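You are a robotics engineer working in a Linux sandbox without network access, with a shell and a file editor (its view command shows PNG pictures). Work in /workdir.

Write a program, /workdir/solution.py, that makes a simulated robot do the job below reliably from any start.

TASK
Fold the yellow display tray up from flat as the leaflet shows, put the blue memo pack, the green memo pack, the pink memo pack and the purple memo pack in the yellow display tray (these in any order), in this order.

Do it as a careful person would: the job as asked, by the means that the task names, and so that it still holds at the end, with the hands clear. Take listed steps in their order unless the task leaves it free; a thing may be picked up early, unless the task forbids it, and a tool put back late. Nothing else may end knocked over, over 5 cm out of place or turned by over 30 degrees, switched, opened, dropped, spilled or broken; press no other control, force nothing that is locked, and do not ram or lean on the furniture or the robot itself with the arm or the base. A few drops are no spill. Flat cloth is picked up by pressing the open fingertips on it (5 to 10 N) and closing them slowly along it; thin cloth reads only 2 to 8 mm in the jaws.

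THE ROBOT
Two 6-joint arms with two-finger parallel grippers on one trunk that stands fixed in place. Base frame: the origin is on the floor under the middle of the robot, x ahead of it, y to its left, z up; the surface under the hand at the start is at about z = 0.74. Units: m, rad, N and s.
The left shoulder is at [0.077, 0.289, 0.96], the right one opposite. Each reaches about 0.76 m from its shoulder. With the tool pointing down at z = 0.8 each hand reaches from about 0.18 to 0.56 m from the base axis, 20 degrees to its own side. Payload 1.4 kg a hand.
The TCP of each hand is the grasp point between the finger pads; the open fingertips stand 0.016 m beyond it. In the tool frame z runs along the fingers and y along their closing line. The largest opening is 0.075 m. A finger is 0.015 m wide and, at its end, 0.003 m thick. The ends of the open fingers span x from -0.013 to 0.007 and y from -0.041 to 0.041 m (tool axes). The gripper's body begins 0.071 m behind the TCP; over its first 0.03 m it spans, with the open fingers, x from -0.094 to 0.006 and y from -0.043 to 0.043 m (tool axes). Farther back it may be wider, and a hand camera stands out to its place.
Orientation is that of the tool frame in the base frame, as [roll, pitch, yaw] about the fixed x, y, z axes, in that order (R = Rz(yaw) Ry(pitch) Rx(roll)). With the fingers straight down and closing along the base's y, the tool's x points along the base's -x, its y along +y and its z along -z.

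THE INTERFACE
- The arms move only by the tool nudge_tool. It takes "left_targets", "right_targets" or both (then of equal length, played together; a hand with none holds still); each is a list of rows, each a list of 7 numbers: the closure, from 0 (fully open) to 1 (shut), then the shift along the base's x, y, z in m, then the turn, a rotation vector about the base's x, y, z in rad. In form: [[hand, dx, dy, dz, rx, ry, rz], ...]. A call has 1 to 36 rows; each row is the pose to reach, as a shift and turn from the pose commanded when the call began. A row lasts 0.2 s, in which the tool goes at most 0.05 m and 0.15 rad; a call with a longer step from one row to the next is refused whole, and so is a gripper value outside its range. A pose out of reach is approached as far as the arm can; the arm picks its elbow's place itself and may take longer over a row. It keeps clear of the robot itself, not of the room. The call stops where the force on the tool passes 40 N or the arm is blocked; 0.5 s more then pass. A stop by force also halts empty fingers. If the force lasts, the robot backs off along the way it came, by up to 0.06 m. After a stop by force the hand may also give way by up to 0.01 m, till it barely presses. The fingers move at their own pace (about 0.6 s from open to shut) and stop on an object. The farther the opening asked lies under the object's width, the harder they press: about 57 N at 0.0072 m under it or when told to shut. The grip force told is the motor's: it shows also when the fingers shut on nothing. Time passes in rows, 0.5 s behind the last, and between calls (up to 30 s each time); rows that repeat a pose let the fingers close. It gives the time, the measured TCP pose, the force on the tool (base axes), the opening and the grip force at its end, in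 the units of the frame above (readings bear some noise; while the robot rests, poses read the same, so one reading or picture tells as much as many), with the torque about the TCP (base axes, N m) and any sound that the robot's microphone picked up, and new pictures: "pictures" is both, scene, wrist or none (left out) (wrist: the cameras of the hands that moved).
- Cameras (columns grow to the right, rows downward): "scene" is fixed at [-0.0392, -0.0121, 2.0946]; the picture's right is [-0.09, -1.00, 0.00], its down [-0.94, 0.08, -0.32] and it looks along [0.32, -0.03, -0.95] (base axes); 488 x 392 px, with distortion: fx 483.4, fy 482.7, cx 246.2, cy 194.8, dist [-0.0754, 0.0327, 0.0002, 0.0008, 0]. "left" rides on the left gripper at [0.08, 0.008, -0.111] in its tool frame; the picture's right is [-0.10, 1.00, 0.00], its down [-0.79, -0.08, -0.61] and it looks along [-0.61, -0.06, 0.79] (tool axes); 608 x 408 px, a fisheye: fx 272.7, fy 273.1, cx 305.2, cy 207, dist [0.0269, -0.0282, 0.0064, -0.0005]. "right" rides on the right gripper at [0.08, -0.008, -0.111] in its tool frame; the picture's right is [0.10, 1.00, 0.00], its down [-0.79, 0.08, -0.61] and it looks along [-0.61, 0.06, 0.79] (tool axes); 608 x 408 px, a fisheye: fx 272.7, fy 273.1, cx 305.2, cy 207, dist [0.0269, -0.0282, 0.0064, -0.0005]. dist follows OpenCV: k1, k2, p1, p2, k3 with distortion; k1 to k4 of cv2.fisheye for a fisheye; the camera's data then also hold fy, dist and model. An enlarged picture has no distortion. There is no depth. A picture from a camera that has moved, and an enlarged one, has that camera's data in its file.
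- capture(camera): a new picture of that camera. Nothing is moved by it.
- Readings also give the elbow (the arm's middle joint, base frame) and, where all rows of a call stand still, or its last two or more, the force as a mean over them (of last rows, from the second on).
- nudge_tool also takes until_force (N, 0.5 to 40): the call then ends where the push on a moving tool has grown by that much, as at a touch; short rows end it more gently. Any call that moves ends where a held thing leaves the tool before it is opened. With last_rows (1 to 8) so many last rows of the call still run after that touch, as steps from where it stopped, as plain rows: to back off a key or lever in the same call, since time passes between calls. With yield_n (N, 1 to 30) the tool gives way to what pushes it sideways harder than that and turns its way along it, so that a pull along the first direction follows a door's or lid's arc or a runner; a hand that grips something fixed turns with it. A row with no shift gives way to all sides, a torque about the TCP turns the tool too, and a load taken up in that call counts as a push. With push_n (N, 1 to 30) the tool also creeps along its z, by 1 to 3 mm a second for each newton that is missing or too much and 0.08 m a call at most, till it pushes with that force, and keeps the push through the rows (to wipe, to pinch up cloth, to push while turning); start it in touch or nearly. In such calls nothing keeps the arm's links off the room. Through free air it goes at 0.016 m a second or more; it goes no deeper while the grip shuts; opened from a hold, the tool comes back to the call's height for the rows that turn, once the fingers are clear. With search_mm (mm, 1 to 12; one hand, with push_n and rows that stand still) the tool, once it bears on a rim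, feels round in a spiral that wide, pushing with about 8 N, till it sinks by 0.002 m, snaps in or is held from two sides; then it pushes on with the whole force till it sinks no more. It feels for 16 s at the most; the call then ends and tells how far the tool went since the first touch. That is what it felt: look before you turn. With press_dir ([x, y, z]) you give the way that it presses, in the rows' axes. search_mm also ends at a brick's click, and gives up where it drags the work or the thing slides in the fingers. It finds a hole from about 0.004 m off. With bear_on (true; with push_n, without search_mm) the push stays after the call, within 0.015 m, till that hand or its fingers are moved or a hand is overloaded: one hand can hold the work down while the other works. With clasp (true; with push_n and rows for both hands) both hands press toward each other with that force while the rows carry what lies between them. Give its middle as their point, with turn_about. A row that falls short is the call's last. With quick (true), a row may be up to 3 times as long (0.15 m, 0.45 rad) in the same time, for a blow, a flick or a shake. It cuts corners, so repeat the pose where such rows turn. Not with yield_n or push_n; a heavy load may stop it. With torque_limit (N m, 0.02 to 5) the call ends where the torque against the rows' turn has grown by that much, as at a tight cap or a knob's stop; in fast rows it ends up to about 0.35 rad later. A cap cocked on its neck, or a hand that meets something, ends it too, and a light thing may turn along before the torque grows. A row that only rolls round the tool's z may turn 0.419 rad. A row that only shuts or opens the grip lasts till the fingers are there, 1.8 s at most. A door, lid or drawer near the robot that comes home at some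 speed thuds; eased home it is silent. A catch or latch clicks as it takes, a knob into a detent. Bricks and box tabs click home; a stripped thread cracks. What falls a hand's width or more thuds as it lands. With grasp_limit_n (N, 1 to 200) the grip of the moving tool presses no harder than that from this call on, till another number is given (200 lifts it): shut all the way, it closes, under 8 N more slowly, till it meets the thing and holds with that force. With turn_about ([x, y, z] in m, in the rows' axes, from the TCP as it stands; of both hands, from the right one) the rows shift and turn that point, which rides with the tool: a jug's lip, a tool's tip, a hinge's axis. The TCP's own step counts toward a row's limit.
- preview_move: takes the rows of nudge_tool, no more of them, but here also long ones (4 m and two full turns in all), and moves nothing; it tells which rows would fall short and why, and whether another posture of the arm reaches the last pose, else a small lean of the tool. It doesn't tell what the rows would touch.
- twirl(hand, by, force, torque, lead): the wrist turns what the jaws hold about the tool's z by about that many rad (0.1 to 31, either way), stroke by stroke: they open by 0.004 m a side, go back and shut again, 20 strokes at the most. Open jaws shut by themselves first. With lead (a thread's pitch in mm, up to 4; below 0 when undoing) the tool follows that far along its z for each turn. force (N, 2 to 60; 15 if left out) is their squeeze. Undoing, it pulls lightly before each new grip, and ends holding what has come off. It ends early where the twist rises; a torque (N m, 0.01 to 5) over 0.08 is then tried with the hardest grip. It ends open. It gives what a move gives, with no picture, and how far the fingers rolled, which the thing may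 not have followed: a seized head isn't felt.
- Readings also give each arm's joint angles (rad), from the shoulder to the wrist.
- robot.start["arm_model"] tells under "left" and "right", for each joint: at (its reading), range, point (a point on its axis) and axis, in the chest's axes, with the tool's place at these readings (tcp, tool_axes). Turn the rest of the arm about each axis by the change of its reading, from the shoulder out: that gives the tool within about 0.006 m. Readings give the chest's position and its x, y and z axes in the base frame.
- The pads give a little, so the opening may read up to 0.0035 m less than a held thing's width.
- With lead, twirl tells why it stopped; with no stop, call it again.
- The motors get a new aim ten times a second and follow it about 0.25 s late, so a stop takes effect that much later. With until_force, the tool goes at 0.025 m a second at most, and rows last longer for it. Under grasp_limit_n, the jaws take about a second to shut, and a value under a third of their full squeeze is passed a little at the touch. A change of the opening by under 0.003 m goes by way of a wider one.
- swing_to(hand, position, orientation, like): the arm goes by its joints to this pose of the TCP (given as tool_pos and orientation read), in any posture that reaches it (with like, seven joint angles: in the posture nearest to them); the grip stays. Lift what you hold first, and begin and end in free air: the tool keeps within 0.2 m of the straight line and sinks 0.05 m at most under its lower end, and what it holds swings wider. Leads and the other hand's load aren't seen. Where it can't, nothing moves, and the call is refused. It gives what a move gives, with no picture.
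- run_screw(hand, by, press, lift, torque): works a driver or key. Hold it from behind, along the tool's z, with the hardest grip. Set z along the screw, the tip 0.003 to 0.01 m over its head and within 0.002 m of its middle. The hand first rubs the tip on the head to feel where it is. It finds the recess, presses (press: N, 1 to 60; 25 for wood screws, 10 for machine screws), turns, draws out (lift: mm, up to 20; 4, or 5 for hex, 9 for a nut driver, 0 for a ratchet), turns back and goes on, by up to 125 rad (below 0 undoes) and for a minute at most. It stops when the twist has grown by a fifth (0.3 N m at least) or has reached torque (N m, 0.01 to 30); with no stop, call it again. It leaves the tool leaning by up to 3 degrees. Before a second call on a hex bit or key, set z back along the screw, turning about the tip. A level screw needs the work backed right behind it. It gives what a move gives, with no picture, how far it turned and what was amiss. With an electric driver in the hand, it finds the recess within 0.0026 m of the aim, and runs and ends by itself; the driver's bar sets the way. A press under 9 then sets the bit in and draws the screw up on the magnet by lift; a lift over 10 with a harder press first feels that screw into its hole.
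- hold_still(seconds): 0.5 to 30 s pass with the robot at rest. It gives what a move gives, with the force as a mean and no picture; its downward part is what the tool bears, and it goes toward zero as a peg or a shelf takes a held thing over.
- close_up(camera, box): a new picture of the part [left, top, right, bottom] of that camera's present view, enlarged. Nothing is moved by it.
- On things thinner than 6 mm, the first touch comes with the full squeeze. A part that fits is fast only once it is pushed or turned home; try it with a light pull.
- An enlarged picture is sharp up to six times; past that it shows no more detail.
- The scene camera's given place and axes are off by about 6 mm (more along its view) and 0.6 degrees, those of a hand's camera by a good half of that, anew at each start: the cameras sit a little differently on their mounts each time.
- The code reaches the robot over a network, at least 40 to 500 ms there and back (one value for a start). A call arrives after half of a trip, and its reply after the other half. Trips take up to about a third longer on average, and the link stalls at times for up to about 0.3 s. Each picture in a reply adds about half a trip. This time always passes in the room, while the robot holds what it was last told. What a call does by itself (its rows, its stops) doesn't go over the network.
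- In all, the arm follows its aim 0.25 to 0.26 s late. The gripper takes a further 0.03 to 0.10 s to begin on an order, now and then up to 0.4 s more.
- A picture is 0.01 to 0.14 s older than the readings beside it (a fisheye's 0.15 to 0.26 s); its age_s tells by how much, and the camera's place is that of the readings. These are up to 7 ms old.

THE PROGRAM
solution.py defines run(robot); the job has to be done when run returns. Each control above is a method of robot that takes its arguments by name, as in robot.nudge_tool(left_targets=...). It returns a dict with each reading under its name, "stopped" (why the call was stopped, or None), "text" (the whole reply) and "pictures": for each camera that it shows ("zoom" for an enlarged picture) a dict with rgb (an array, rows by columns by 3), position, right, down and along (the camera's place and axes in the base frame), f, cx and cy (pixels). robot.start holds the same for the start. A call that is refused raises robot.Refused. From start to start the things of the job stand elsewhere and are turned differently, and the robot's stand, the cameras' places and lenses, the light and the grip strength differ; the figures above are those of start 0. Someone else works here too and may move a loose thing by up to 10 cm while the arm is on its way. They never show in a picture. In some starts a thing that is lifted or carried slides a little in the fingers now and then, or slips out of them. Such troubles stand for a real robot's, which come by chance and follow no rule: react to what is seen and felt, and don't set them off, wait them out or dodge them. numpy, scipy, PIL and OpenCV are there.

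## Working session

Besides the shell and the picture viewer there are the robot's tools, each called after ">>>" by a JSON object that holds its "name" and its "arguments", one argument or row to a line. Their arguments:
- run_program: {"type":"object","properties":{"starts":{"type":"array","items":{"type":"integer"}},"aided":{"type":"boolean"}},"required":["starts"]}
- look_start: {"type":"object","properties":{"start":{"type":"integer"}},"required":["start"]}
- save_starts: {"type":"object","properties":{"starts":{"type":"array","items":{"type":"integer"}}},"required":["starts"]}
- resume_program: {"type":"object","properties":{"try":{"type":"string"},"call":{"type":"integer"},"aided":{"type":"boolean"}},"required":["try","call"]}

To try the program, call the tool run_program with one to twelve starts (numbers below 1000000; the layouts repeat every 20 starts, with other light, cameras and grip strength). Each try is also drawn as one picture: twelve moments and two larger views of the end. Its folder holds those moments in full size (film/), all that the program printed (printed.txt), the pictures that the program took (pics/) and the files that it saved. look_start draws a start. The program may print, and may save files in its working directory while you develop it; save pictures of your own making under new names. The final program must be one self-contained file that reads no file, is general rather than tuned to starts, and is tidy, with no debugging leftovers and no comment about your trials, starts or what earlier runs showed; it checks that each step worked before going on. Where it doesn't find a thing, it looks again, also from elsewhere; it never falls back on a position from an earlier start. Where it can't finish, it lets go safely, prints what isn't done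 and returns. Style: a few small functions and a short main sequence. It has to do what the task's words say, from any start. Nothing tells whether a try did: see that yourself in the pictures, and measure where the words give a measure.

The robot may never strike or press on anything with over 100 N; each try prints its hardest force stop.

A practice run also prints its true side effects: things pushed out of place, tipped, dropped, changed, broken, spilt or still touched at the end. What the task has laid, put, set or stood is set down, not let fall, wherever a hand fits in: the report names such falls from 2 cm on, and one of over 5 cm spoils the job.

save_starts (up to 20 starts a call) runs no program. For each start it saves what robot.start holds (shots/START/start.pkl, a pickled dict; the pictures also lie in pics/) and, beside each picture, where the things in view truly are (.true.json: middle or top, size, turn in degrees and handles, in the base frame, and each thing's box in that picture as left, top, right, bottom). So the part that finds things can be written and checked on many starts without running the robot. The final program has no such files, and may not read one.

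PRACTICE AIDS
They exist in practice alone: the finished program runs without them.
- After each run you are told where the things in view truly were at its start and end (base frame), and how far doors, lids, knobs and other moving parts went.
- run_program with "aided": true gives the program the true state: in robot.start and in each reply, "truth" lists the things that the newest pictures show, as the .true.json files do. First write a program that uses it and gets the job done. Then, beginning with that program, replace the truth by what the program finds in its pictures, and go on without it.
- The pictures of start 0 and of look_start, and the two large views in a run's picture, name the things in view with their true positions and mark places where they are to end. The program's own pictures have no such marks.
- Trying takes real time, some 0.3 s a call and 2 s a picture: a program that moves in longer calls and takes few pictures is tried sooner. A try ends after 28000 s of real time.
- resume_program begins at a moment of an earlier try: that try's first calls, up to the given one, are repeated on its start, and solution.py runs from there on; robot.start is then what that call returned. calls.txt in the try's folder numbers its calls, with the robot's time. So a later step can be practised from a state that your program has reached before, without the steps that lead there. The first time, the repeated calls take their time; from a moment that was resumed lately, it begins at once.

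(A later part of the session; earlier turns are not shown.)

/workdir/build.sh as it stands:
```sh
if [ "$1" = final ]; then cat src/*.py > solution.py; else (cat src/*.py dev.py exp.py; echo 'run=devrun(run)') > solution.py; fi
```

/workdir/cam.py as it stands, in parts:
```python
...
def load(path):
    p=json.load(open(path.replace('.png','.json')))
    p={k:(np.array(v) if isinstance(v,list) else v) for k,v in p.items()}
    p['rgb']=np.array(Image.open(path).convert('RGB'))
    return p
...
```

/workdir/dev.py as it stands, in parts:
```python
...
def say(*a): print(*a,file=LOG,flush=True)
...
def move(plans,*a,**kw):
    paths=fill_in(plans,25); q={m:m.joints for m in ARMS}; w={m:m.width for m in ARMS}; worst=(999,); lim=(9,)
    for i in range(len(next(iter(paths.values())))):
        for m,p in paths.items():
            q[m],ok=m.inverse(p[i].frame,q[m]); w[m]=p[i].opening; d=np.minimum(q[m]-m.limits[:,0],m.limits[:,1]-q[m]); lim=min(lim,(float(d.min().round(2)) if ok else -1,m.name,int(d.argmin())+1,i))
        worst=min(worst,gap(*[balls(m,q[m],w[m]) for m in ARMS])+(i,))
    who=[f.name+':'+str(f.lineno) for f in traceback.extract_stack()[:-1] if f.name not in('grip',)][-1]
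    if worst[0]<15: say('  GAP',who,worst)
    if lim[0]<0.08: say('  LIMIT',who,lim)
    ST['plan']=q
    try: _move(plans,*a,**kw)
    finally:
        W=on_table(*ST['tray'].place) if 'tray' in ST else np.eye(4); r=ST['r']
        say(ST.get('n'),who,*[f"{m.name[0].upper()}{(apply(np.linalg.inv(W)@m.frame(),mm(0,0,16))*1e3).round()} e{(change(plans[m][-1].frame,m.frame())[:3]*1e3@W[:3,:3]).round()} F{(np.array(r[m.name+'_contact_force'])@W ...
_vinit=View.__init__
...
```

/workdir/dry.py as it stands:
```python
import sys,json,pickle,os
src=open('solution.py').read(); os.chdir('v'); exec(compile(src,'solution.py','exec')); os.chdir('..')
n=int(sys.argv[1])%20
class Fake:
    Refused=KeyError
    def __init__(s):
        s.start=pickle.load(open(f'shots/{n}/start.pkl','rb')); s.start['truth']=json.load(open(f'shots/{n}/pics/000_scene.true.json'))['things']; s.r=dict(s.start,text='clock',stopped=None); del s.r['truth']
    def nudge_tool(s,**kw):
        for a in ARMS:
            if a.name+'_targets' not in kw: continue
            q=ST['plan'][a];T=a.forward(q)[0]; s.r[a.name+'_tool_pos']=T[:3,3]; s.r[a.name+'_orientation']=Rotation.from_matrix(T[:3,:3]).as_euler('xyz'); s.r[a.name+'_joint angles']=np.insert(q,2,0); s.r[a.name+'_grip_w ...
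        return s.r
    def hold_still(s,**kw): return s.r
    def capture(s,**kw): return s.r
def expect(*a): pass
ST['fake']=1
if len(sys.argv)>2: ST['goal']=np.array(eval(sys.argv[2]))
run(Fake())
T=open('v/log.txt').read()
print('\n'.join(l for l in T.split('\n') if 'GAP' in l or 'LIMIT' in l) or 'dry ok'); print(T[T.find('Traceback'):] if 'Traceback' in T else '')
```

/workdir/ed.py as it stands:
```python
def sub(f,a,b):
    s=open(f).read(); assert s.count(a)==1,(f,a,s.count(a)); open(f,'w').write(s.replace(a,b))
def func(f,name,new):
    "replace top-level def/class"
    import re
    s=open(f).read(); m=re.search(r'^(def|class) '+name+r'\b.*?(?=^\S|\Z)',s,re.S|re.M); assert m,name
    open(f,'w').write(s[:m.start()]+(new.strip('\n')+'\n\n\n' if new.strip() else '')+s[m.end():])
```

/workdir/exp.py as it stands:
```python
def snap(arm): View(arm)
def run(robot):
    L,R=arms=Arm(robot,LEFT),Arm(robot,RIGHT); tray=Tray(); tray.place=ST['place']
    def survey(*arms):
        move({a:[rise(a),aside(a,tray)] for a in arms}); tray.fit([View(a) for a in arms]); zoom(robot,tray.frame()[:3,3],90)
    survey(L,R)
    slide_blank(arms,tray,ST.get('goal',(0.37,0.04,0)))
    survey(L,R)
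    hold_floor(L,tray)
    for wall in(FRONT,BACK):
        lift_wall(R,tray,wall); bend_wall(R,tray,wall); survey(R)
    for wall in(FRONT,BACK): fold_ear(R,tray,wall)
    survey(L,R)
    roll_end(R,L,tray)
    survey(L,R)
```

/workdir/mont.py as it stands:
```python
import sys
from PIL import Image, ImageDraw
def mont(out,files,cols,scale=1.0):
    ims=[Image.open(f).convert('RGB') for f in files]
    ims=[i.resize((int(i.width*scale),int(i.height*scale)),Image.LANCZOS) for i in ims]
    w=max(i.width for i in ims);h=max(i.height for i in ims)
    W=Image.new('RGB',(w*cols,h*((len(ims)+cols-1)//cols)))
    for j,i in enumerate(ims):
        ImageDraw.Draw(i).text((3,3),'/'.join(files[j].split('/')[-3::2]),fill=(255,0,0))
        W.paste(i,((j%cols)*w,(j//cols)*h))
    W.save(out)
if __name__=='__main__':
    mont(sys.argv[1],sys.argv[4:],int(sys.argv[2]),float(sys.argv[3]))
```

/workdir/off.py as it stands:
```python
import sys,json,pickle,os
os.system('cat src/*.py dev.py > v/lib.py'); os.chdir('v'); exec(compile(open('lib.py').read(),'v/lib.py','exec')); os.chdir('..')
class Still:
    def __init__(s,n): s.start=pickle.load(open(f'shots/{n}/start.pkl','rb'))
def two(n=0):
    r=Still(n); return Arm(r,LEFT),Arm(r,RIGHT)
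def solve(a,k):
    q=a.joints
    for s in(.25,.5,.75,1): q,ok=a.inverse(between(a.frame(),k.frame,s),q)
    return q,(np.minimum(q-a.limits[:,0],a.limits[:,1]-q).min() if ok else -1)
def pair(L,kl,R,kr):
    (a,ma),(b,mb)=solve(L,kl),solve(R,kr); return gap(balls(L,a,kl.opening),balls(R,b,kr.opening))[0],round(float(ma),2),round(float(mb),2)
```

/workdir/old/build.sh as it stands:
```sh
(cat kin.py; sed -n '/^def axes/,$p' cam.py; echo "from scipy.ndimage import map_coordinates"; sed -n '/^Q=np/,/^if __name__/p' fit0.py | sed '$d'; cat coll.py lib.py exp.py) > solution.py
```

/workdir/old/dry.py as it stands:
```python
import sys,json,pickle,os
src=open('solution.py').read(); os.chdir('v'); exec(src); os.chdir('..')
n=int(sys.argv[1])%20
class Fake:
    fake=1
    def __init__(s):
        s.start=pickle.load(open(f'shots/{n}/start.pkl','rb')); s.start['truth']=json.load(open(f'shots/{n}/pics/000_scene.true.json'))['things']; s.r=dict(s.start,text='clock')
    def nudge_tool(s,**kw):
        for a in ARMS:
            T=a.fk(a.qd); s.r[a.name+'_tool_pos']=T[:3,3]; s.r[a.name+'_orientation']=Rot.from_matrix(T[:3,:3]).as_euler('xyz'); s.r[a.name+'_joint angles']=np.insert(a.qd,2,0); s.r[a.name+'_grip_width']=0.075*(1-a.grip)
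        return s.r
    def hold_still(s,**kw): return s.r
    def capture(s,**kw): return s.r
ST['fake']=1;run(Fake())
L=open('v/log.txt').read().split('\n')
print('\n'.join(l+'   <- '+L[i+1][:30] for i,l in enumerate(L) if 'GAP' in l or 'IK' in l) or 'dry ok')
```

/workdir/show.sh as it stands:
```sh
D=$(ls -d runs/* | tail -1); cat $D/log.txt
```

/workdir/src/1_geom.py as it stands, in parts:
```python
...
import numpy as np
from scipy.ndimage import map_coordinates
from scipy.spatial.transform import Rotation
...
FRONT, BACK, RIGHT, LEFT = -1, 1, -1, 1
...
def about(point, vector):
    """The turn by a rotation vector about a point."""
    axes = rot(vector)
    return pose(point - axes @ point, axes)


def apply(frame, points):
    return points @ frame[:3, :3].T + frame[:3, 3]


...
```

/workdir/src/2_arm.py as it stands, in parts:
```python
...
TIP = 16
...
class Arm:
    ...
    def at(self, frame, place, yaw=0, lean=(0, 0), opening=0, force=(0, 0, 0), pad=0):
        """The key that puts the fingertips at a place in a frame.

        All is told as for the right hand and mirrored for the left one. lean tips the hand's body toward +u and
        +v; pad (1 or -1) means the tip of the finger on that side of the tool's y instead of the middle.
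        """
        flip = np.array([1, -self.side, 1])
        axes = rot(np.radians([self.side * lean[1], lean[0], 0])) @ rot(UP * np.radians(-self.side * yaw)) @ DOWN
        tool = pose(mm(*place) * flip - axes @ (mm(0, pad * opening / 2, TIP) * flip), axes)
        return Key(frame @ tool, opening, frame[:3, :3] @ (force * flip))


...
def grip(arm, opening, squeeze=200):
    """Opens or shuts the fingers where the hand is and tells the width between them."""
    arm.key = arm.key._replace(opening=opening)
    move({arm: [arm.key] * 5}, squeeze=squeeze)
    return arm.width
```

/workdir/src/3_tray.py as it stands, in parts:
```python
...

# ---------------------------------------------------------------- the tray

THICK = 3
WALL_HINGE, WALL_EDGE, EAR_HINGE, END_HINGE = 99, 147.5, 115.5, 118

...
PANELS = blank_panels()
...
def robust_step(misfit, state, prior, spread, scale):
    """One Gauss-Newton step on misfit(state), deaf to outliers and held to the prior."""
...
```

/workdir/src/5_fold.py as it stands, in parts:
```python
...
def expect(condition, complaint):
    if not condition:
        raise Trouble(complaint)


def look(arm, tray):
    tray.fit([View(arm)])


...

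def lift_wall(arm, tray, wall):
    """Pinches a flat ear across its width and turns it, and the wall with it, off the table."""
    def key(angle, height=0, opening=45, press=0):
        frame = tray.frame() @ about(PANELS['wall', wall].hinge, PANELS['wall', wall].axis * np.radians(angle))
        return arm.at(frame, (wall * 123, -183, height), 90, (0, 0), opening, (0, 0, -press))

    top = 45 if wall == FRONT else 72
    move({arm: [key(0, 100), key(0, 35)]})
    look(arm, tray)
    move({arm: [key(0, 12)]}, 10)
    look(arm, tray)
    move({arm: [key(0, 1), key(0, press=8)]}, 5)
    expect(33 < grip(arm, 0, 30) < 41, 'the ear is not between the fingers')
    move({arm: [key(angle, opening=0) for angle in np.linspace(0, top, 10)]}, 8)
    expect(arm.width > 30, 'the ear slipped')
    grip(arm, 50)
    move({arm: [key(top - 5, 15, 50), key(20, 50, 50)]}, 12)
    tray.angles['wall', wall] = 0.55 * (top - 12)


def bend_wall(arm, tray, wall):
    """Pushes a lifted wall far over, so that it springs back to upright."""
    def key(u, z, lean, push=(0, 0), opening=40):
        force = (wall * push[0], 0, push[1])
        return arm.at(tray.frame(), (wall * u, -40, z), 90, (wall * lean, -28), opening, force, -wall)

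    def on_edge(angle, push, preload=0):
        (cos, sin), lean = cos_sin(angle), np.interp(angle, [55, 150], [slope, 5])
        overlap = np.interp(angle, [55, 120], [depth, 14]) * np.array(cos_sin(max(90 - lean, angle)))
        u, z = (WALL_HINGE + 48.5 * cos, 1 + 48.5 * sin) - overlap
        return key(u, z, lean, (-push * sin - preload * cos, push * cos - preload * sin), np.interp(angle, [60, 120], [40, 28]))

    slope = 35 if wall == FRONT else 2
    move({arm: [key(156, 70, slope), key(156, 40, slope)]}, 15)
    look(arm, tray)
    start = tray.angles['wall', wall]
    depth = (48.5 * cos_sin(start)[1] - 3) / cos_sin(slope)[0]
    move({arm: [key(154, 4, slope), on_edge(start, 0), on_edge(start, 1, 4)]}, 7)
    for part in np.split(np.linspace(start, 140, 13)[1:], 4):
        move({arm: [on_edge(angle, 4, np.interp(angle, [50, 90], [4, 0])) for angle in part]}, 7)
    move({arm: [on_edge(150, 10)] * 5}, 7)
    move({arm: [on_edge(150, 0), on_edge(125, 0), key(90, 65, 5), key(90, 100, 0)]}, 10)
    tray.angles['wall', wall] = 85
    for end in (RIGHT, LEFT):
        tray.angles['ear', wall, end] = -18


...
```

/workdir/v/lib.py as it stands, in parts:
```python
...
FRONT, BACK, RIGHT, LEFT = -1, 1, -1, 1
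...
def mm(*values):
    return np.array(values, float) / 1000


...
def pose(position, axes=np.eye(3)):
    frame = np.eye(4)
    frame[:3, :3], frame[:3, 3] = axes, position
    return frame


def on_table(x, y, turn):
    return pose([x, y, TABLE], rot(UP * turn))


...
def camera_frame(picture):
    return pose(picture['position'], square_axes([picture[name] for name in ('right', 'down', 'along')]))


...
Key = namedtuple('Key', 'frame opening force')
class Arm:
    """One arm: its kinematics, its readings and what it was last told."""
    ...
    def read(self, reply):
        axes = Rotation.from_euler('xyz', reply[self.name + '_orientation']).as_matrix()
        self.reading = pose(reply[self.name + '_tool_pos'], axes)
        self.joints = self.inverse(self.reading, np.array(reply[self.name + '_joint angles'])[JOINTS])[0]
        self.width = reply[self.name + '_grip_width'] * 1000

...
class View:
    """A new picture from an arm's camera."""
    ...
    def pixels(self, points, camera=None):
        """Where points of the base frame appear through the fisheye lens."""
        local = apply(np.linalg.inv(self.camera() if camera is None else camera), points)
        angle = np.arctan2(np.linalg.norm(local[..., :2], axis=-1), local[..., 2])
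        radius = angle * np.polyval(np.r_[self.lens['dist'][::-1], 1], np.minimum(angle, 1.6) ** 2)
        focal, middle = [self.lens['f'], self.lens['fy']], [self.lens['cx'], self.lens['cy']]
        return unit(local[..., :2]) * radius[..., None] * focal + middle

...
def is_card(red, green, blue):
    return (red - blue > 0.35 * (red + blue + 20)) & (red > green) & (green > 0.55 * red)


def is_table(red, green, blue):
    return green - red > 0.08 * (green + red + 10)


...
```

View /workdir/v/a.png

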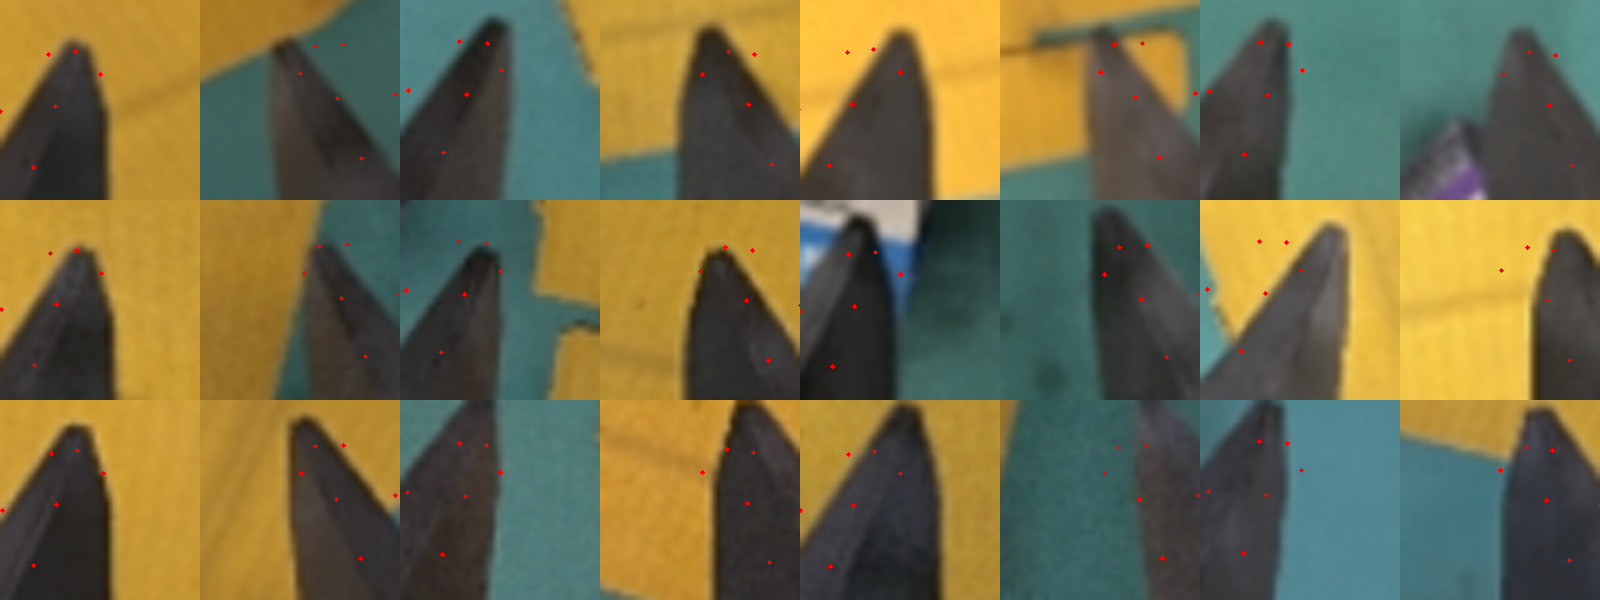

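```bash
cd /workdir && cat > t1.py <<'E'
exec(open('off.py').read())
from scipy.optimize import least_squares
from scipy.ndimage import label
def tip_pixel(view, guess):
    grid = guess + np.stack(np.meshgrid(np.arange(-25, 25, 0.25), np.arange(-20, 35, 0.25)), -1)
    colours = view.colours(grid)
    parts = label(cv2.morphologyEx(np.uint8(~is_card(*colours) & ~is_table(*colours)), cv2.MORPH_OPEN, np.ones((10, 10))))[0]
    finger = grid[parts == np.bincount(parts[-1])[1:].argmax() + 1]
    return finger[finger[:, 1] < finger[0, 1] + 3].mean(0)
O=[]
for n in range(20):
    L,R=two(n)
    for a in (L,R):
        v=View.__new__(View); v.arm=a; v.lens=a.robot.start['pictures'][a.name]; v.joints=a.joints; v.in_tool=a.camera; v.rgb=np.asarray(v.lens['rgb'],np.float32)
        P=np.array([mm(4,s*(a.width/2+1),15) for s in(-1,1)])
        try: seen=np.array([tip_pixel(v,g) for g in v.pixels(P,a.camera)])
        except Exception as e: print(n,e); continue
        r=least_squares(lambda m:(v.pixels(P-m/1e3,a.camera)-seen).ravel(),np.zeros(3))
        bg=[int(is_card(*v.colours(s[None]-[0,8]))[0]) for s in seen]; fc=np.array(v.colours(seen[:1]+[-3,15])).ravel()
        print(n,a.name[0],r.x,np.abs(r.fun).max().round(1),bg,fc.round(),end=' | ' if a is L else '\n'); O.append(np.r_[r.x,np.abs(r.fun).max()])
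O=np.array(O);O=O[O[:,3]<0.8];print(len(O),O.mean(0),O.std(0))
E
python3 t1.py
```

```text
0 l [ 1.6  2.  -2.4] 0.3 [1, 1] [44. 44. 44.] | 0 r [ 0.7 -0.1 -2.3] 0.1 [0, 1] [63. 57. 53.]
1 l [ 2.4 -0.1 -5.9] 2.4 [1, 1] [69. 64. 60.] | 1 r [-2.9  1.4  3.5] 0.1 [0, 0] [71. 69. 67.]
2 l [-0.2  0.2  1.7] 0.7 [1, 0] [37. 35. 33.] | 2 r [ 0.9 -0.   3. ] 0.1 [0, 1] [55. 51. 47.]
3 l [-21.   -6.   18.8] 1.2 [0, 0] [ 78. 102. 131.] | 3 r [-2.1 -5.1  1.2] 0.4 [1, 1] [103.  99.  97.]
4 l [-1.8  0.7  0.5] 0.1 [1, 1] [38. 35. 34.] | 4 r [-8.  -0.6  5.9] 0.0 [0, 1] [65. 56. 49.]
5 l [-5.  -3.8  1.2] 0.2 [1, 0] [51. 53. 58.] | 5 r [-7.6  0.8  6.6] 0.7 [0, 1] [58. 56. 58.]
6 l [-17.   -6.4  19.6] 4.0 [0, 0] [22. 23. 22.] | 6 r [-6.4  4.7  7.7] 0.7 [1, 1] [77. 71. 66.]
7 l [-4.2 -3.1  2.6] 0.4 [1, 0] [48. 50. 52.] | 7 r [-3.1  2.2 -0.2] 0.3 [1, 1] [67. 64. 62.]
8 l [-3.3  0.9 -1.1] 0.5 [1, 0] [47. 46. 43.] | 8 r [-0.5  4.   7. ] 0.3 [0, 1] [62. 52. 43.]
9 l [-4.4 -3.2  7.8] 0.6 [1, 1] [45. 44. 45.] | 9 r [-5.8 -2.4  6.9] 0.5 [0, 1] [56. 51. 50.]
10 l [-2.2 -2.5  6.3] 0.4 [1, 1] [53. 51. 50.] | 10 r [-3.4  6.  -0.9] 0.1 [1, 1] [49. 42. 33.]
11 l [-1.8  5.2  1.1] 1.3 [1, 1] [58. 59. 60.] | 11 r [-2.2  0.7  7.3] 0.0 [0, 1] [68. 61. 51.]
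12 l [-1.8  2.   2.7] 0.5 [1, 0] [48. 47. 46.] | 12 r [-0.3 -0.7  3.4] 0.7 [0, 1] [63. 55. 46.]
13 l [-3.6 -1.8  2. ] 0.7 [1, 0] [29. 30. 31.] | 13 r [-9.6  5.5 16.4] 1.2 [0, 1] [206. 192. 187.]
14 l [-0.5  0.8 -0.2] 0.1 [1, 1] [43. 40. 36.] | 14 r [-0.4 -0.   8.1] 0.5 [0, 1] [62. 58. 55.]
15 l [-0.8  1.8  1.9] 0.5 [1, 1] [41. 39. 35.] | 15 r [-2.1  0.1  1.9] 0.7 [0, 1] [50. 44. 37.]
16 l [-4.1 -2.7  7.2] 0.8 [1, 1] [52. 51. 51.] | 16 r [-1.5 -0.2  5.8] 0.3 [1, 1] [51. 50. 52.]
17 l [0.5 2.  4. ] 0.7 [1, 1] [41. 37. 34.] | 17 r [-3.4  2.7  8.3] 0.1 [0, 0] [49. 49. 48.]
18 l [-5.   0.9  6.2] 0.3 [1, 0] [45. 46. 48.] | 18 r [-7.5  0.9  5. ] 0.4 [1, 1] [54. 48. 47.]
19 l [ 0.3  1.7 -3.4] 0.4 [1, 0] [50. 47. 44.] | 19 r [-0.6  1.  -1.1] 0.3 [1, 1] [57. 51. 42.]
34 [-2.6  0.4  3.1  0.4] [2.5 2.3 3.4 0.2]
```

```bash
cd /workdir && cat >> off.py <<'E'
import glob
def logged(run):
    d=sorted(glob.glob('runs/'+(run if run!='-' else '')+'*'))[-1]; st,V=pickle.load(open(d+'/views.pkl','rb')); n=int(d.split('start')[1])
    r=Still(n%20); arms={a.name:a for a in(Arm(r,LEFT),Arm(r,RIGHT))}; out={}
    for w in V:
        v=View.__new__(View); a=v.arm=arms[w['name']]; v.lens=w['lens']; v.rgb=cv2.imdecode(w['png'],1).astype(np.float32); v.n=w['n']; v.w=w
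        v.joints=solve(a,Key(camera_frame(v.lens)@np.linalg.inv(a.camera),0,0))[0]; v.in_tool=pose(w['mount'])@a.camera; out[v.n]=v
    return out
E
cat > t2.py <<'E'
exec(open('t1.py').read().split('O=[]')[0])
V=logged('024')
for n,w in((2,75),(12,74.9),(3,75),(13,74.7),(19,44.6),(21,44.6)):
    v=V[n];a=v.arm
    for y in(1,2):
        P=np.array([mm(4,s*(w/2+y),15) for s in(-1,1)])
        seen=np.array([tip_pixel(v,g) for g in v.pixels(P,a.camera)])
        r=least_squares(lambda m:(v.pixels(P-m/1e3,a.camera)-seen).ravel(),np.zeros(3)); print(n,a.name,w,y,r.x,r.fun,end=' ')
    print()
E
python3 t2.py
```

```text
2 left 75 1 [-2.4 -2.4  6.9] [-0.  -0.4  0.   0.4] 2 left 75 2 [-0.5 -2.3  3.7] [-0.  -0.5  0.   0.5] 
12 left 74.9 1 [-3.  -2.5  7. ] [ 0.   0.5 -0.  -0.5] 12 left 74.9 2 [-1.  -2.3  4. ] [ 0.   0.5 -0.  -0.5] 
3 right 75 1 [-0.8 -0.6  4. ] [-0.   0.2  0.  -0.2] 3 right 75 2 [ 1.2 -0.8  0.9] [-0.   0.3  0.  -0.3] 
13 right 74.7 1 [-0.7 -0.7  5.5] [ 0.  -0.2 -0.   0.2] 13 right 74.7 2 [ 1.2 -0.9  2.3] [ 0.  -0.2 -0.   0.2] 
19 right 44.6 1 [-7.6 -0.6  5.4] [  0.8 -11.8  -1.2  12. ] 19 right 44.6 2 [-5.3 -1.1  1.4] [  0.8 -11.7  -1.2  11.9] 
21 right 44.6 1 [-6.7 -0.7  2.2] [  0.7 -10.3  -1.   10.4] 21 right 44.6 2 [-4.3 -1.2 -1.9] [  0.7 -10.3  -1.   10.5] 
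```

```bash
cd /workdir && python3 - <<'E'
from ed import *
sub('src/1_geom.py',"import map_coordinates","import label, map_coordinates")
sub('src/3_tray.py',"""

# ---------------------------------------------------------------- the tray
""",'''

def fingertip(view, guess):
    """The pixel of the grey finger's tip near a guess."""
    grid = guess + np.stack(np.meshgrid(np.arange(-25, 25, 0.25), np.arange(-25, 35, 0.25)), -1)
    colours = view.colours(grid)
    parts = label(cv2.morphologyEx(np.uint8(~is_card(*colours) & ~is_table(*colours)), cv2.MORPH_OPEN, np.ones((9, 9))))[0]
    finger = grid[parts == np.bincount(parts[-1], parts[-1] > 0).argmax()]
    return finger[finger[:, 1] < finger[0, 1] + 3].mean(0)


def find_mount(view):
    """Finds the camera's true place on the hand from where it sees the fingertips."""
    arm = view.arm
    tips = np.array([mm(4.6, side * (arm.width / 2 + 2), 15) for side in (-1, 1)])
    seen = np.array([fingertip(view, guess) for guess in view.pixels(tips, arm.camera)])

    def misfit(mount):
        return 3 * (view.pixels(tips - mount, arm.camera) - seen).ravel()

    mount = np.zeros(3)
    for _ in range(3):
        mount = robust_step(misfit, mount, np.zeros(3), mm(150, 150, 150), 50)
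    if np.abs(misfit(mount)).max() < 3 and np.linalg.norm(mount) < 0.013:
        arm.mount = mount
        view.in_tool = pose(mount) @ arm.camera


# ---------------------------------------------------------------- the tray
''')
sub('src/2_arm.py',"mm(0, pad * opening / 2, TIP)","mm(2, pad * opening / 2, TIP)")
sub('dev.py',"apply(np.linalg.inv(W)@m.frame(),mm(0,0,16))","apply(np.linalg.inv(W)@m.frame(),mm(2,0,16))")
func('src/5_fold.py','lift_wall','''
def lift_wall(arm, tray, wall):
    """Pinches a flat ear across its width and turns it, and the wall with it, off the table."""
    def key(angle, height=0, opening=58, press=0):
        frame = tray.frame() @ about(PANELS['wall', wall].hinge, PANELS['wall', wall].axis * np.radians(angle))
        middle = np.interp(opening, [37, 45], [122, 125])
        return arm.at(frame, (wall * middle, -185, height), 90, (0, 0), opening, (0, 0, -press))

    top = 45 if wall == FRONT else 72
    move({arm: [key(0, 100), key(0, 35)]})
    look(arm, tray)
    move({arm: [key(0, 12)]}, 10)
    look(arm, tray)
    move({arm: [key(0, 1), key(0, press=6)]}, 5)
    snap(arm)
    move({arm: [key(0, 0, opening, 6) for opening in np.arange(54.5, 30, -3.5)]}, squeeze=30)
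    expect(33 < grip(arm, 0, 30) < 41, 'the ear is not between the fingers')
    move({arm: [key(angle, opening=0) for angle in np.linspace(0, top, 10)]}, 8)
    expect(arm.width > 30, 'the ear slipped')
    grip(arm, 50)
    move({arm: [key(top - 5, 15, 50), key(20, 50, 50)]}, 12)
    tray.angles['wall', wall] = 0.55 * (top - 12)
''')
sub('exp.py',"    survey(L,R)\n    slide","    survey(L,R)\n    for a in arms:\n        if 'fake' not in ST: find_mount(View(a)); say(a.mount*1e3)\n    slide")
sub('exp.py',"(0.37,0.04,0)","(0.39,0.03,0.1)")
E
sh build.sh && python3 dry.py 16 '(0.4,0.03,0)'
```

```text
  LIMIT bend_wall:503 (-1, 'right', 3, 6)
  LIMIT bend_wall:507 (-1, 'right', 2, 0)
  LIMIT bend_wall:509 (-1, 'right', 2, 0)
  LIMIT bend_wall:509 (-1, 'right', 2, 0)
  LIMIT bend_wall:509 (-1, 'right', 2, 0)
  LIMIT bend_wall:509 (-1, 'right', 2, 0)
  LIMIT bend_wall:510 (-1, 'right', 2, 0)
  LIMIT bend_wall:511 (-1, 'right', 2, 0)
  LIMIT survey:677 (-1, 'right', 2, 0)
  LIMIT fold_ear:526 (-1, 'right', 2, 0)
  GAP fold_ear:528 (-12, (3, 30), 33)
  LIMIT fold_ear:528 (-1, 'right', 2, 0)
  GAP fold_ear:529 (-5, (3, 30), 0)
  LIMIT fold_ear:529 (-1, 'right', 2, 0)
  LIMIT fold_ear:526 (-1, 'right', 2, 0)
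  LIMIT fold_ear:528 (-1, 'right', 2, 0)
  LIMIT fold_ear:529 (-1, 'right', 2, 0)
  LIMIT survey:677 (-1, 'right', 2, 0)
  LIMIT roll_end:550 (-1, 'right', 2, 0)
  LIMIT roll_end:552 (-1, 'right', 2, 0)
  LIMIT roll_end:556 (-1, 'right', 2, 0)
  LIMIT roll_end:558 (-1, 'right', 2, 0)
  LIMIT roll_end:561 (-1, 'right', 2, 0)
  LIMIT roll_end:561 (-1, 'right', 2, 0)
  LIMIT roll_end:564 (-1, 'right', 2, 0)
  LIMIT roll_end:564 (-1, 'right', 2, 0)
  LIMIT roll_end:564 (-1, 'right', 2, 0)
  LIMIT roll_end:564 (-1, 'right', 2, 0)
  LIMIT roll_end:566 (-1, 'right', 2, 0)
  LIMIT roll_end:568 (-1, 'right', 2, 0)
  LIMIT roll_end:570 (-1, 'right', 2, 0)
  LIMIT roll_end:573 (-1, 'right', 2, 0)
  LIMIT survey:677 (-1, 'right', 2, 0)
```

```bash
cd /workdir && sed -i 's/(0.39,0.03,0.1)/(0.35,0.0,0)/' exp.py && sh build.sh && python3 dry.py 10; cat top.py | head -30
```

```text
  LIMIT lift_wall:483 (-1, 'right', 4, 20)
  LIMIT lift_wall:485 (-1, 'right', 4, 0)

from cam import *
import sys
from PIL import ImageDraw
xs=np.arange(0.95,0.05,-0.004); ys=np.arange(0.75,-0.8,-0.004)
G=np.stack(np.broadcast_arrays(xs[:,None],ys[None],0.74),-1)
T=[]
for n in range(20):
    p=load(f'shots/{n}/pics/000_scene.png'); m=proj(p,G).astype(np.float32)
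    im=cv2.remap(p['rgb'],m[...,0],m[...,1],cv2.INTER_LINEAR)
    for x in(0.2,0.6): im[int((0.95-x)/0.004),::3]=(255,0,0)
    im[::3,int(0.75/0.004)]=(255,0,0)
    cv2.putText(im,str(n),(3,15),0,0.5,(255,255,0),1); T.append(im)
Image.fromarray(np.vstack([np.hstack(T[i:i+4]) for i in range(0,20,4)])).save('v/a.png')
```

```bash
cd /workdir && python3 - <<'E'
from ed import *
sub('src/5_fold.py',"-185, height), 90, (0, 0)","-185, height), 90, (0, -10)")
E
sh build.sh && python3 dry.py 10
```

```text
  LIMIT lift_wall:483 (-1, 'right', 4, 19)
  LIMIT lift_wall:485 (-1, 'right', 4, 0)
  LIMIT lift_wall:486 (-1, 'right', 4, 0)
```

```bash
cd /workdir && cat > t2.py <<'E'
exec(open('off.py').read())
L,R=two(10); print(np.degrees(R.limits).T)
for x,y in((.31,0),(.35,0),(.35,.04),(.35,-.05),(.31,.04)):
  for ang in(35,45,60):
    o=[]
    for yaw,lv in((90,-15),(90,0),(90,15),(-90,0)):
        fr=on_table(x,y,0)@about(PANELS['wall',-1].hinge,PANELS['wall',-1].axis*np.radians(ang))
        q,m=solve(R,R.at(fr,(-122,-185,0),yaw,(0,lv))); o.append(str(np.degrees(q[3:]).round())+('' if m>0 else 'X'))
    print(x,y,ang,*o)
E
python3 t2.py
```

```text
[[-148.  -88.    2.  -88.    2. -118.]
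 [ 173.  118.  175.   88.  178.  118.]]
0.31 0 35 [ 46.  62. -67.] [ 52.  71. -61.] [ 59.  79. -56.] [ 50.  81. 103.]
0.31 0 45 [ 58.  60. -71.] [ 63.  68. -67.] [ 69.  76. -62.] [ 60.  80. 101.]
0.31 0 60 [ 76.  58. -78.] [ 80.  66. -75.] [ 84.  73. -72.] [76. 79. 97.]
0.35 0 35 [ 52.  63. -70.] [ 58.  73. -64.] [ 64.  82. -59.] [ 56.  82. 102.]
0.35 0 45 [ 65.  61. -74.] [ 70.  71. -69.] [ 75.  79. -65.] [67. 81. 99.]
0.35 0 60 [ 84.  60. -80.] [ 88.  68. -77.] [ 88.  76. -74.]X [84. 80. 96.]
0.35 0.04 35 [ 51.  60. -63.] [ 59.  70. -59.] [ 68.  79. -55.] [ 56.  78. 108.]
0.35 0.04 45 [ 64.  58. -68.] [ 72.  67. -65.] [ 79.  76. -62.] [ 68.  76. 104.]
0.35 0.04 60 [ 85.  55. -76.] [ 88.  64. -73.]X [ 88.  72. -71.]X [85. 74. 99.]
0.35 -0.05 35 [ 54.  68. -79.] [ 56.  78. -72.] [ 60.  87. -65.] [55. 88. 93.]
0.35 -0.05 45 [ 66.  67. -81.] [ 68.  76. -75.] [ 71.  84. -70.] [66. 87. 93.]
0.35 -0.05 60 [ 83.  66. -84.] [ 85.  74. -81.] [ 87.  82. -77.] [83. 87. 92.]
0.31 0.04 35 [ 44.  59. -59.] [ 53.  68. -55.] [ 62.  76. -52.] [ 50.  76. 111.]
0.31 0.04 45 [ 57.  56. -65.] [ 64.  65. -62.] [ 72.  73. -59.] [ 61.  74. 106.]
0.31 0.04 60 [ 76.  53. -73.] [ 82.  61. -71.] [ 88.  69. -69.]X [ 77.  73. 100.]
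```

```bash
cd /workdir && python3 - <<'E'
from ed import *
sub('src/5_fold.py',"top = 45 if wall == FRONT else 72","top = 50 if wall == FRONT else 60")
sub('src/5_fold.py',"-185, height), 90, (0, -10)","-185, height), 90, (0, -5)")
E
sh build.sh && python3 dry.py 10
```

```text
dry ok
```

>>> {"name": "run_program", "arguments": {
  "starts": [10],
  "aided": true
}}

```text
start 10: the program ran to its end; ended at 59 s after 31 calls; force stops 0; side effects: display is still touched; picture: runs/025_start10/film.png
truly, at the start (base frame, m): yellow display tray middle [0.407, -0.028, 0.741], turned -75.0 degrees; blue memo pack middle [0.265, 0.334, 0.754], turned 126.0 degrees; yellow display tray inside top [0.411, -0.027, 0.743], turned -75.0 degrees; green memo pack middle [0.515, 0.284, 0.754], turned 143.0 degrees; pink memo pack middle [0.274, -0.313, 0.754], turned -170.0 degrees; purple memo pack middle [0.532, -0.32, 0.754], turned -156.0 degrees; yellow display tray front wall middle [0.288, -0.06, 0.741], turned to 0.0 degrees (shut 90.0, open 0.0); yellow display tray right front ear middle [0.331, -0.214, 0.741], turned to 0.0 degrees (shut 90.0, open 0.0); yellow display tray left front ear middle [0.249, 0.095, 0.741], turned to 0.0 degrees (shut 90.0, open 0.0); yellow display tray right outer wall middle [0.444, -0.166, 0.741], turned to 0.0 degrees (shut 90.0, open 0.0); yellow display tray right wall top middle [0.451, -0.192, 0.741], turned to 0.0 degrees (shut 90.0, open 0.0); yellow display tray left outer wall middle [0.371, 0.109, 0.741], turned to 0.0 degrees (shut 90.0, open 0.0); yellow display tray left wall top middle [0.364, 0.136, 0.741], turned to 0.0 degrees (shut 90.0, open 0.0); yellow display tray right inner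 wall middle [0.458, -0.218, 0.741], turned to 0.0 degrees (shut 90.0, open 0.0); yellow display tray left inner wall middle [0.357, 0.162, 0.741], turned to 0.0 degrees (shut 90.0, open 0.0); yellow display tray back wall middle [0.526, 0.004, 0.741], turned to 0.0 degrees (shut 90.0, open 0.0)
truly, at the end (base frame, m): yellow display tray middle [0.359, -0.004, 0.741], turned -91.0 degrees; blue memo pack middle [0.265, 0.334, 0.754], turned 126.0 degrees; yellow display tray inside top [0.363, -0.004, 0.743], turned -91.0 degrees; green memo pack middle [0.515, 0.284, 0.754], turned 143.0 degrees; pink memo pack middle [0.274, -0.313, 0.754], turned -170.0 degrees; purple memo pack middle [0.532, -0.32, 0.754], turned -156.0 degrees; yellow display tray left outer wall middle [0.361, 0.139, 0.742], turned to 0.3 degrees (shut 90.0, open 0.0); yellow display tray right front ear middle [0.238, -0.162, 0.75], turned to 0.7 degrees (shut 90.0, open 0.0); yellow display tray left wall top middle [0.361, 0.166, 0.742], turned to -0.0 degrees (shut 90.0, open 0.0); yellow display tray front wall middle [0.238, -0.002, 0.75], turned to 21.3 degrees (shut 90.0, open 0.0); yellow display tray back wall middle [0.482, -0.005, 0.742], turned to 0.1 degrees (shut 90.0, open 0.0); yellow display tray left inner wall middle [0.361, 0.193, 0.742], turned to -0.0 degrees (shut 90.0, open 0.0); yellow display tray left front ear middle [0.241, 0.157, 0.75], turned to 0.1 degrees (shut 90.0, open 0.0); yellow display tray left back ear middle [0.482, 0.155, 0.742], turned to 0.1 degrees (shut 90.0, open 0.0); yellow display tray right outer wall middle [0.358, -0.146, 0.742], turned to 0.0 degrees (shut 90.0, open 0.0); yellow display tray right wall top middle [0.358, -0.173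, 0.742], turned to -0.2 degrees (shut 90.0, open 0.0)
truly, parts that move: yellow display tray front wall turns from 90 (shut) to 0 (open) degrees: 0 at the start, 0 to 49.9 on the way, 21.3 at the end; yellow display tray right front ear turns from 90 (shut) to 0 (open) degrees: 0 at the start, 0 to 0.8 on the way, 0.7 at the end; yellow display tray left front ear turns from 90 (shut) to 0 (open) degrees: 0 at the start, 0 to 0.1 on the way, 0.1 at the end; yellow display tray right outer wall turns from 90 (shut) to 0 (open) degrees: 0 at the start, 0 to 0.2 on the way, 0 at the end; yellow display tray right wall top turns from 90 (shut) to 0 (open) degrees: 0 at the start, -0.2 to 0 on the way, -0.2 at the end; yellow display tray left outer wall turns from 90 (shut) to 0 (open) degrees: 0 at the start, 0 to 0.3 on the way, 0.3 at the end; yellow display tray left wall top turns from 90 (shut) to 0 (open) degrees: 0 at the start, 0 to 0 on the way, -0 at the end; yellow display tray right inner wall turns from 90 (shut) to 0 (open) degrees: 0 at the start, 0 to 0.2 on the way, 0.2 at the end
EXC
```

```bash
cd /workdir && sh show.sh
```

```text
1 survey:677 L[-20. 170. 171.] e[0. 0. 1.] F[-1. -1.  2.] w75.0 R[ -21. -170.  169.] e[-1. -0. -1.] F[-6.  1. -2.] w75.0 T[407. -28.  15.] z0 t0 
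   fit [2, 3] l 514 499 d [-2.2  4.8 -0.8] [410. -32.  16.]  off [ 0.3  0.2 -0.   0.6 -0.2  0.8]
[ 1.5 -1.9  1.6]
[-2.   6.4 -2.9]
7 slide_blank:450 L[-21. 102.  39.] e[-1.  1. -1.] F[1. 0. 2.] w0.0 R[-21. -99.  38.] e[-1.  1. -2.] F[ 1. -0.  1.] w0.0 T[407. -28.  15.] z0 t0 
   fit [8, 9] l 387 385 d [8.3 2.9 0.8] [404. -31.  16.]  off [-0.3 -0.1  0.2  1.   0.1  0.2]
10 slide_blank:452 L[-34. 148.  39.] e[ 1.  1. -1.] F[-0. -0. -2.] w0.0 R[-89. -51.  39.] e[ 1. -5. -1.] F[-1. -1. -2.] w0.0 T[361.  -3.   0.] z0 t0 
   fit [11, 12] l 386 385 d [-6.2  5.2 -0.9] [358.  -4.   1.]  off [-0.4 -0.1  0.4  0.8 -0.2 -0.1]
13 survey:677 L[-20. 171. 169.] e[ 0.  1. -1.] F[-4.  0. -1.] w74.8 R[ -21. -172.  169.] e[-0. -2. -1.] F[-4. -1. -2.] w74.8 T[361.  -3.   0.] z0 t0 
   fit [14, 15] l 534 524 d [-1.9 -3.1  1.7] [359.  -5.   1.]  off [-0.  -0.3  0.2  0.8 -0.8  0.1]
17 hold_floor:462 L[-1. 46. 40.] e[-1.  1.  0.] F[ 1. -0.  1.] w0.0 T[361.  -3.   0.] z0 t0 
   fit [18] l 167 167 d [ 1.7  2.7 -2.2] [358.  -6.   1.]  off [-0.1 -0.2  0.2  0.6 -0.1 -0.2]
19 hold_floor:464 L[-5. 48.  0.] e[-5.  3. -3.] F[ 1.  2. 23.] w0.0 T[361.  -3.   0.] z0 t0 
20 lift_wall:475 R[-126. -184.   35.] e[-1.  1.  0.] F[ 1. -0.  2.] w58.0 (l[357.  49.] [-0.  2. 22.]) T[361.  -3.   0.] z0 t0 
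   fit [21] r 194 192 d [ 2.  -6.7  0.7] [358.  -2.   1.]  off [-0.3 -0.4 -0.2  1.1  2.3  1.6]
22 lift_wall:477 R[-126. -184.   13.] e[-1.  1.  1.] F[-0. -1.  3.] w58.0 (l[357.  49.] [ 1.  2. 23.]) T[361.  -3.   0.] z0 t0 
   fit [23] r 187 183 d [ 0.3 -0.3  0.1] [358.  -2.   1.]  off [-0.3 -0.4 -0.2  1.2  2.3  1.6]
24 lift_wall:479 R[-126. -186.    4.] e[-1. -1.  4.] F[-1.  1. 15.] w57.8 (l[357.  49.] [ 0.  1. 22.]) T[361.  -3.   0.] z0 t0 
26 lift_wall:481 R[-125. -186.    2.] e[-3. -1.  2.] F[-3. -1.  8.] w36.9 (l[356.  48.] [ 1.  1. 23.]) T[359.  -4.  -1.] z0 t0 
27 lift_wall:482 R[-125. -186.    2.] e[-3. -1.  2.] F[-2.  2. 14.] w36.9 (l[356.  48.] [ 0.  3. 23.]) T[359.  -4.  -1.] z0 t0 
28 lift_wall:483 R[-119. -188.   23.] e[-3. -3.  4.] F[-6. -1.  4.] w36.9 (l[356.  48.] [-1.  2. 23.]) T[359.  -4.  -1.] z0 t0 fw=50
29 lift_wall:485 R[-121. -187.   26.] e[-6. -2.  8.] F[-4. -1.  3.] w49.6 (l[356.  48.] [ 0.  2. 24.]) T[359.  -4.  -1.] z0 t0 fw=21
30 lift_wall:486 R[-107. -185.   55.] e[-0. -0. -1.] F[ 4.  1. -0.] w49.9 (l[356.  48.] [-0.  3. 22.]) T[359.  -4.  -1.] z0 t0 fw=21
  !! 31 nudge_tool ["right hand out of reach, approached as far as the arm can: row 9 (row 9: the arm would meet the robot's body; short by 0.013 m and 0.087 rad)"]
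31 bend_wall:503 R[-128.  -91.   71.] e[ 16. -46.  22.] F[ 2.  2. -0.] w42.8 (l[356.  48.] [ 1.  2. 23.]) T[359.  -4.  -1.] z0 t0 fw=21
Traceback (most recent call last):
  File "solution.py", line 668, in run
    try: f(Spy(robot))
         ~^^^^^^^^^^^^
  File "solution.py", line 685, in run
    lift_wall(R,tray,wall); bend_wall(R,tray,wall); survey(R)
                            ~~~~~~~~~^^^^^^^^^^^^^
  File "solution.py", line 503, in bend_wall
    move({arm: [key(156, 70, slope), key(156, 40, slope)]}, 15)
    ~~~~^^^^^^^^^^^^^^^^^^^^^^^^^^^^^^^^^^^^^^^^^^^^^^^^^^^^^^^
  File "solution.py", line 642, in move
    try: _move(plans,*a,**kw)
         ~~~~~^^^^^^^^^^^^^^^
  File "solution.py", line 194, in move
    send({arm: rows[arm][first:first + 36] for arm in plans}, squeeze)
    ~~~~^^^^^^^^^^^^^^^^^^^^^^^^^^^^^^^^^^^^^^^^^^^^^^^^^^^^^^^^^^^^^^
  File "solution.py", line 208, in send
    raise Trouble(reply['stopped'] or 'a pose was out of reach')
<run_path>.Trouble: a pose was out of reach
```

```bash
cd /workdir && python3 - <<'E'
from ed import *
sub('src/5_fold.py',"slope = 35 if","slope = 15 if")
E
sh build.sh && python3 dry.py 10; cat > show.sh <<'E'
D=$(ls -d runs/${2}* | tail -1); awk -v n=${1:-0} '($1+0>=n){p=1} p' $D/log.txt | grep -v '^    \|^  File\|^Traceback'
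E
```

```text
dry ok
```

>>> {"name": "run_program", "arguments": {
  "starts": [10],
  "aided": true
}}

```text
start 10: the program ran to its end; ended at 60 s after 31 calls; force stops 0; side effects: display is still touched; picture: runs/026_start10/film.png
truly, at the start (base frame, m): yellow display tray middle [0.407, -0.028, 0.741], turned -75.0 degrees; blue memo pack middle [0.265, 0.334, 0.754], turned 126.0 degrees; yellow display tray inside top [0.411, -0.027, 0.743], turned -75.0 degrees; green memo pack middle [0.515, 0.284, 0.754], turned 143.0 degrees; pink memo pack middle [0.274, -0.313, 0.754], turned -170.0 degrees; purple memo pack middle [0.532, -0.32, 0.754], turned -156.0 degrees; yellow display tray front wall middle [0.288, -0.06, 0.741], turned to 0.0 degrees (shut 90.0, open 0.0); yellow display tray right front ear middle [0.331, -0.214, 0.741], turned to 0.0 degrees (shut 90.0, open 0.0); yellow display tray left front ear middle [0.249, 0.095, 0.741], turned to 0.0 degrees (shut 90.0, open 0.0); yellow display tray right outer wall middle [0.444, -0.166, 0.741], turned to 0.0 degrees (shut 90.0, open 0.0); yellow display tray right wall top middle [0.451, -0.192, 0.741], turned to 0.0 degrees (shut 90.0, open 0.0); yellow display tray left outer wall middle [0.371, 0.109, 0.741], turned to 0.0 degrees (shut 90.0, open 0.0); yellow display tray left wall top middle [0.364, 0.136, 0.741], turned to 0.0 degrees (shut 90.0, open 0.0); yellow display tray right inner wall middle [0.458, -0.218, 0.741], turned to 0.0 degrees (shut 90.0, open 0.0); yellow display tray left inner wall middle [0.357, 0.162, 0.741], turned to 0.0 degrees (shut 90.0, open 0.0); yellow display tray back wall middle [0.526, 0.004, 0.741], turned to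 0.0 degrees (shut 90.0, open 0.0)
truly, at the end (base frame, m): yellow display tray middle [0.359, -0.003, 0.741], turned -89.0 degrees; blue memo pack middle [0.265, 0.334, 0.754], turned 126.0 degrees; yellow display tray inside top [0.363, -0.003, 0.743], turned -89.0 degrees; green memo pack middle [0.515, 0.284, 0.754], turned 143.0 degrees; pink memo pack middle [0.274, -0.313, 0.754], turned -170.0 degrees; purple memo pack middle [0.532, -0.32, 0.754], turned -156.0 degrees; yellow display tray left outer wall middle [0.356, 0.139, 0.742], turned to 0.2 degrees (shut 90.0, open 0.0); yellow display tray front wall middle [0.237, -0.006, 0.75], turned to 21.4 degrees (shut 90.0, open 0.0); yellow display tray left wall top middle [0.355, 0.166, 0.742], turned to -0.0 degrees (shut 90.0, open 0.0); yellow display tray right front ear middle [0.242, -0.166, 0.75], turned to 0.9 degrees (shut 90.0, open 0.0); yellow display tray back wall middle [0.482, -0.001, 0.742], turned to 0.1 degrees (shut 90.0, open 0.0); yellow display tray left inner wall middle [0.355, 0.193, 0.742], turned to -0.0 degrees (shut 90.0, open 0.0); yellow display tray left front ear middle [0.235, 0.154, 0.75], turned to 0.1 degrees (shut 90.0, open 0.0); yellow display tray left back ear middle [0.477, 0.159, 0.742], turned to 0.1 degrees (shut 90.0, open 0.0); yellow display tray right outer wall middle [0.362, -0.146, 0.742], turned to 0.0 degrees (shut 90.0, open 0.0); yellow display tray right wall top middle [0.362, -0.173, 0.742], turned to -0.1 degrees (shut 90.0, open 0.0)
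truly, parts that move: yellow display tray front wall turns from 90 (shut) to 0 (open) degrees: 0 at the start, 0 to 50.3 on the way, 21.4 at the end; yellow display tray right front ear turns from 90 (shut) to 0 (open) degrees: 0 at the start, -0.1 to 1 on the way, 0.9 at the end; yellow display tray left front ear turns from 90 (shut) to 0 (open) degrees: 0 at the start, 0 to 0.2 on the way, 0.1 at the end; yellow display tray right outer wall turns from 90 (shut) to 0 (open) degrees: 0 at the start, 0 to 0.2 on the way, 0 at the end; yellow display tray right wall top turns from 90 (shut) to 0 (open) degrees: 0 at the start, -0.1 to 0 on the way, -0.1 at the end; yellow display tray left outer wall turns from 90 (shut) to 0 (open) degrees: 0 at the start, 0 to 0.2 on the way, 0.2 at the end; yellow display tray left wall top turns from 90 (shut) to 0 (open) degrees: 0 at the start, 0 to 0 on the way, -0 at the end; yellow display tray right inner wall turns from 90 (shut) to 0 (open) degrees: 0 at the start, 0 to 0.1 on the way, 0.1 at the end
EXC
```

```bash
cd /workdir && sh show.sh 30
```

```text
30 lift_wall:486 R[-107. -186.   56.] e[-0. -1. -0.] F[ 5.  0. -0.] w49.9 (l[354.  49.] [ 1.  2. 22.]) T[359.  -3.   1.] z0 t0 fw=21
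  !! 31 nudge_tool ["right hand out of reach, approached as far as the arm can: row 11 (row 11: the arm would meet the robot's body; short by 0.019 m and 0.035 rad)"]
31 bend_wall:503 R[-136.  -43.   76.] e[ 0. -1. 31.] F[ 4.  2. -0.] w39.9 (l[354.  49.] [ 0.  3. 23.]) T[359.  -3.   1.] z0 t0 fw=21
<run_path>.Trouble: a pose was out of reach
```

```bash
cd /workdir && ls runs/026*/film && python3 mont.py v/a.png 2 1 $(ls runs/026*/film/* | tail -2)
```

```text
00_0s.png
01_5s.png
02_10s.png
03_18s.png
04_23s.png
05_29s.png
06_35s.png
07_41s.png
08_46s.png
09_52s.png
10_60s.png
11_60s.png
```

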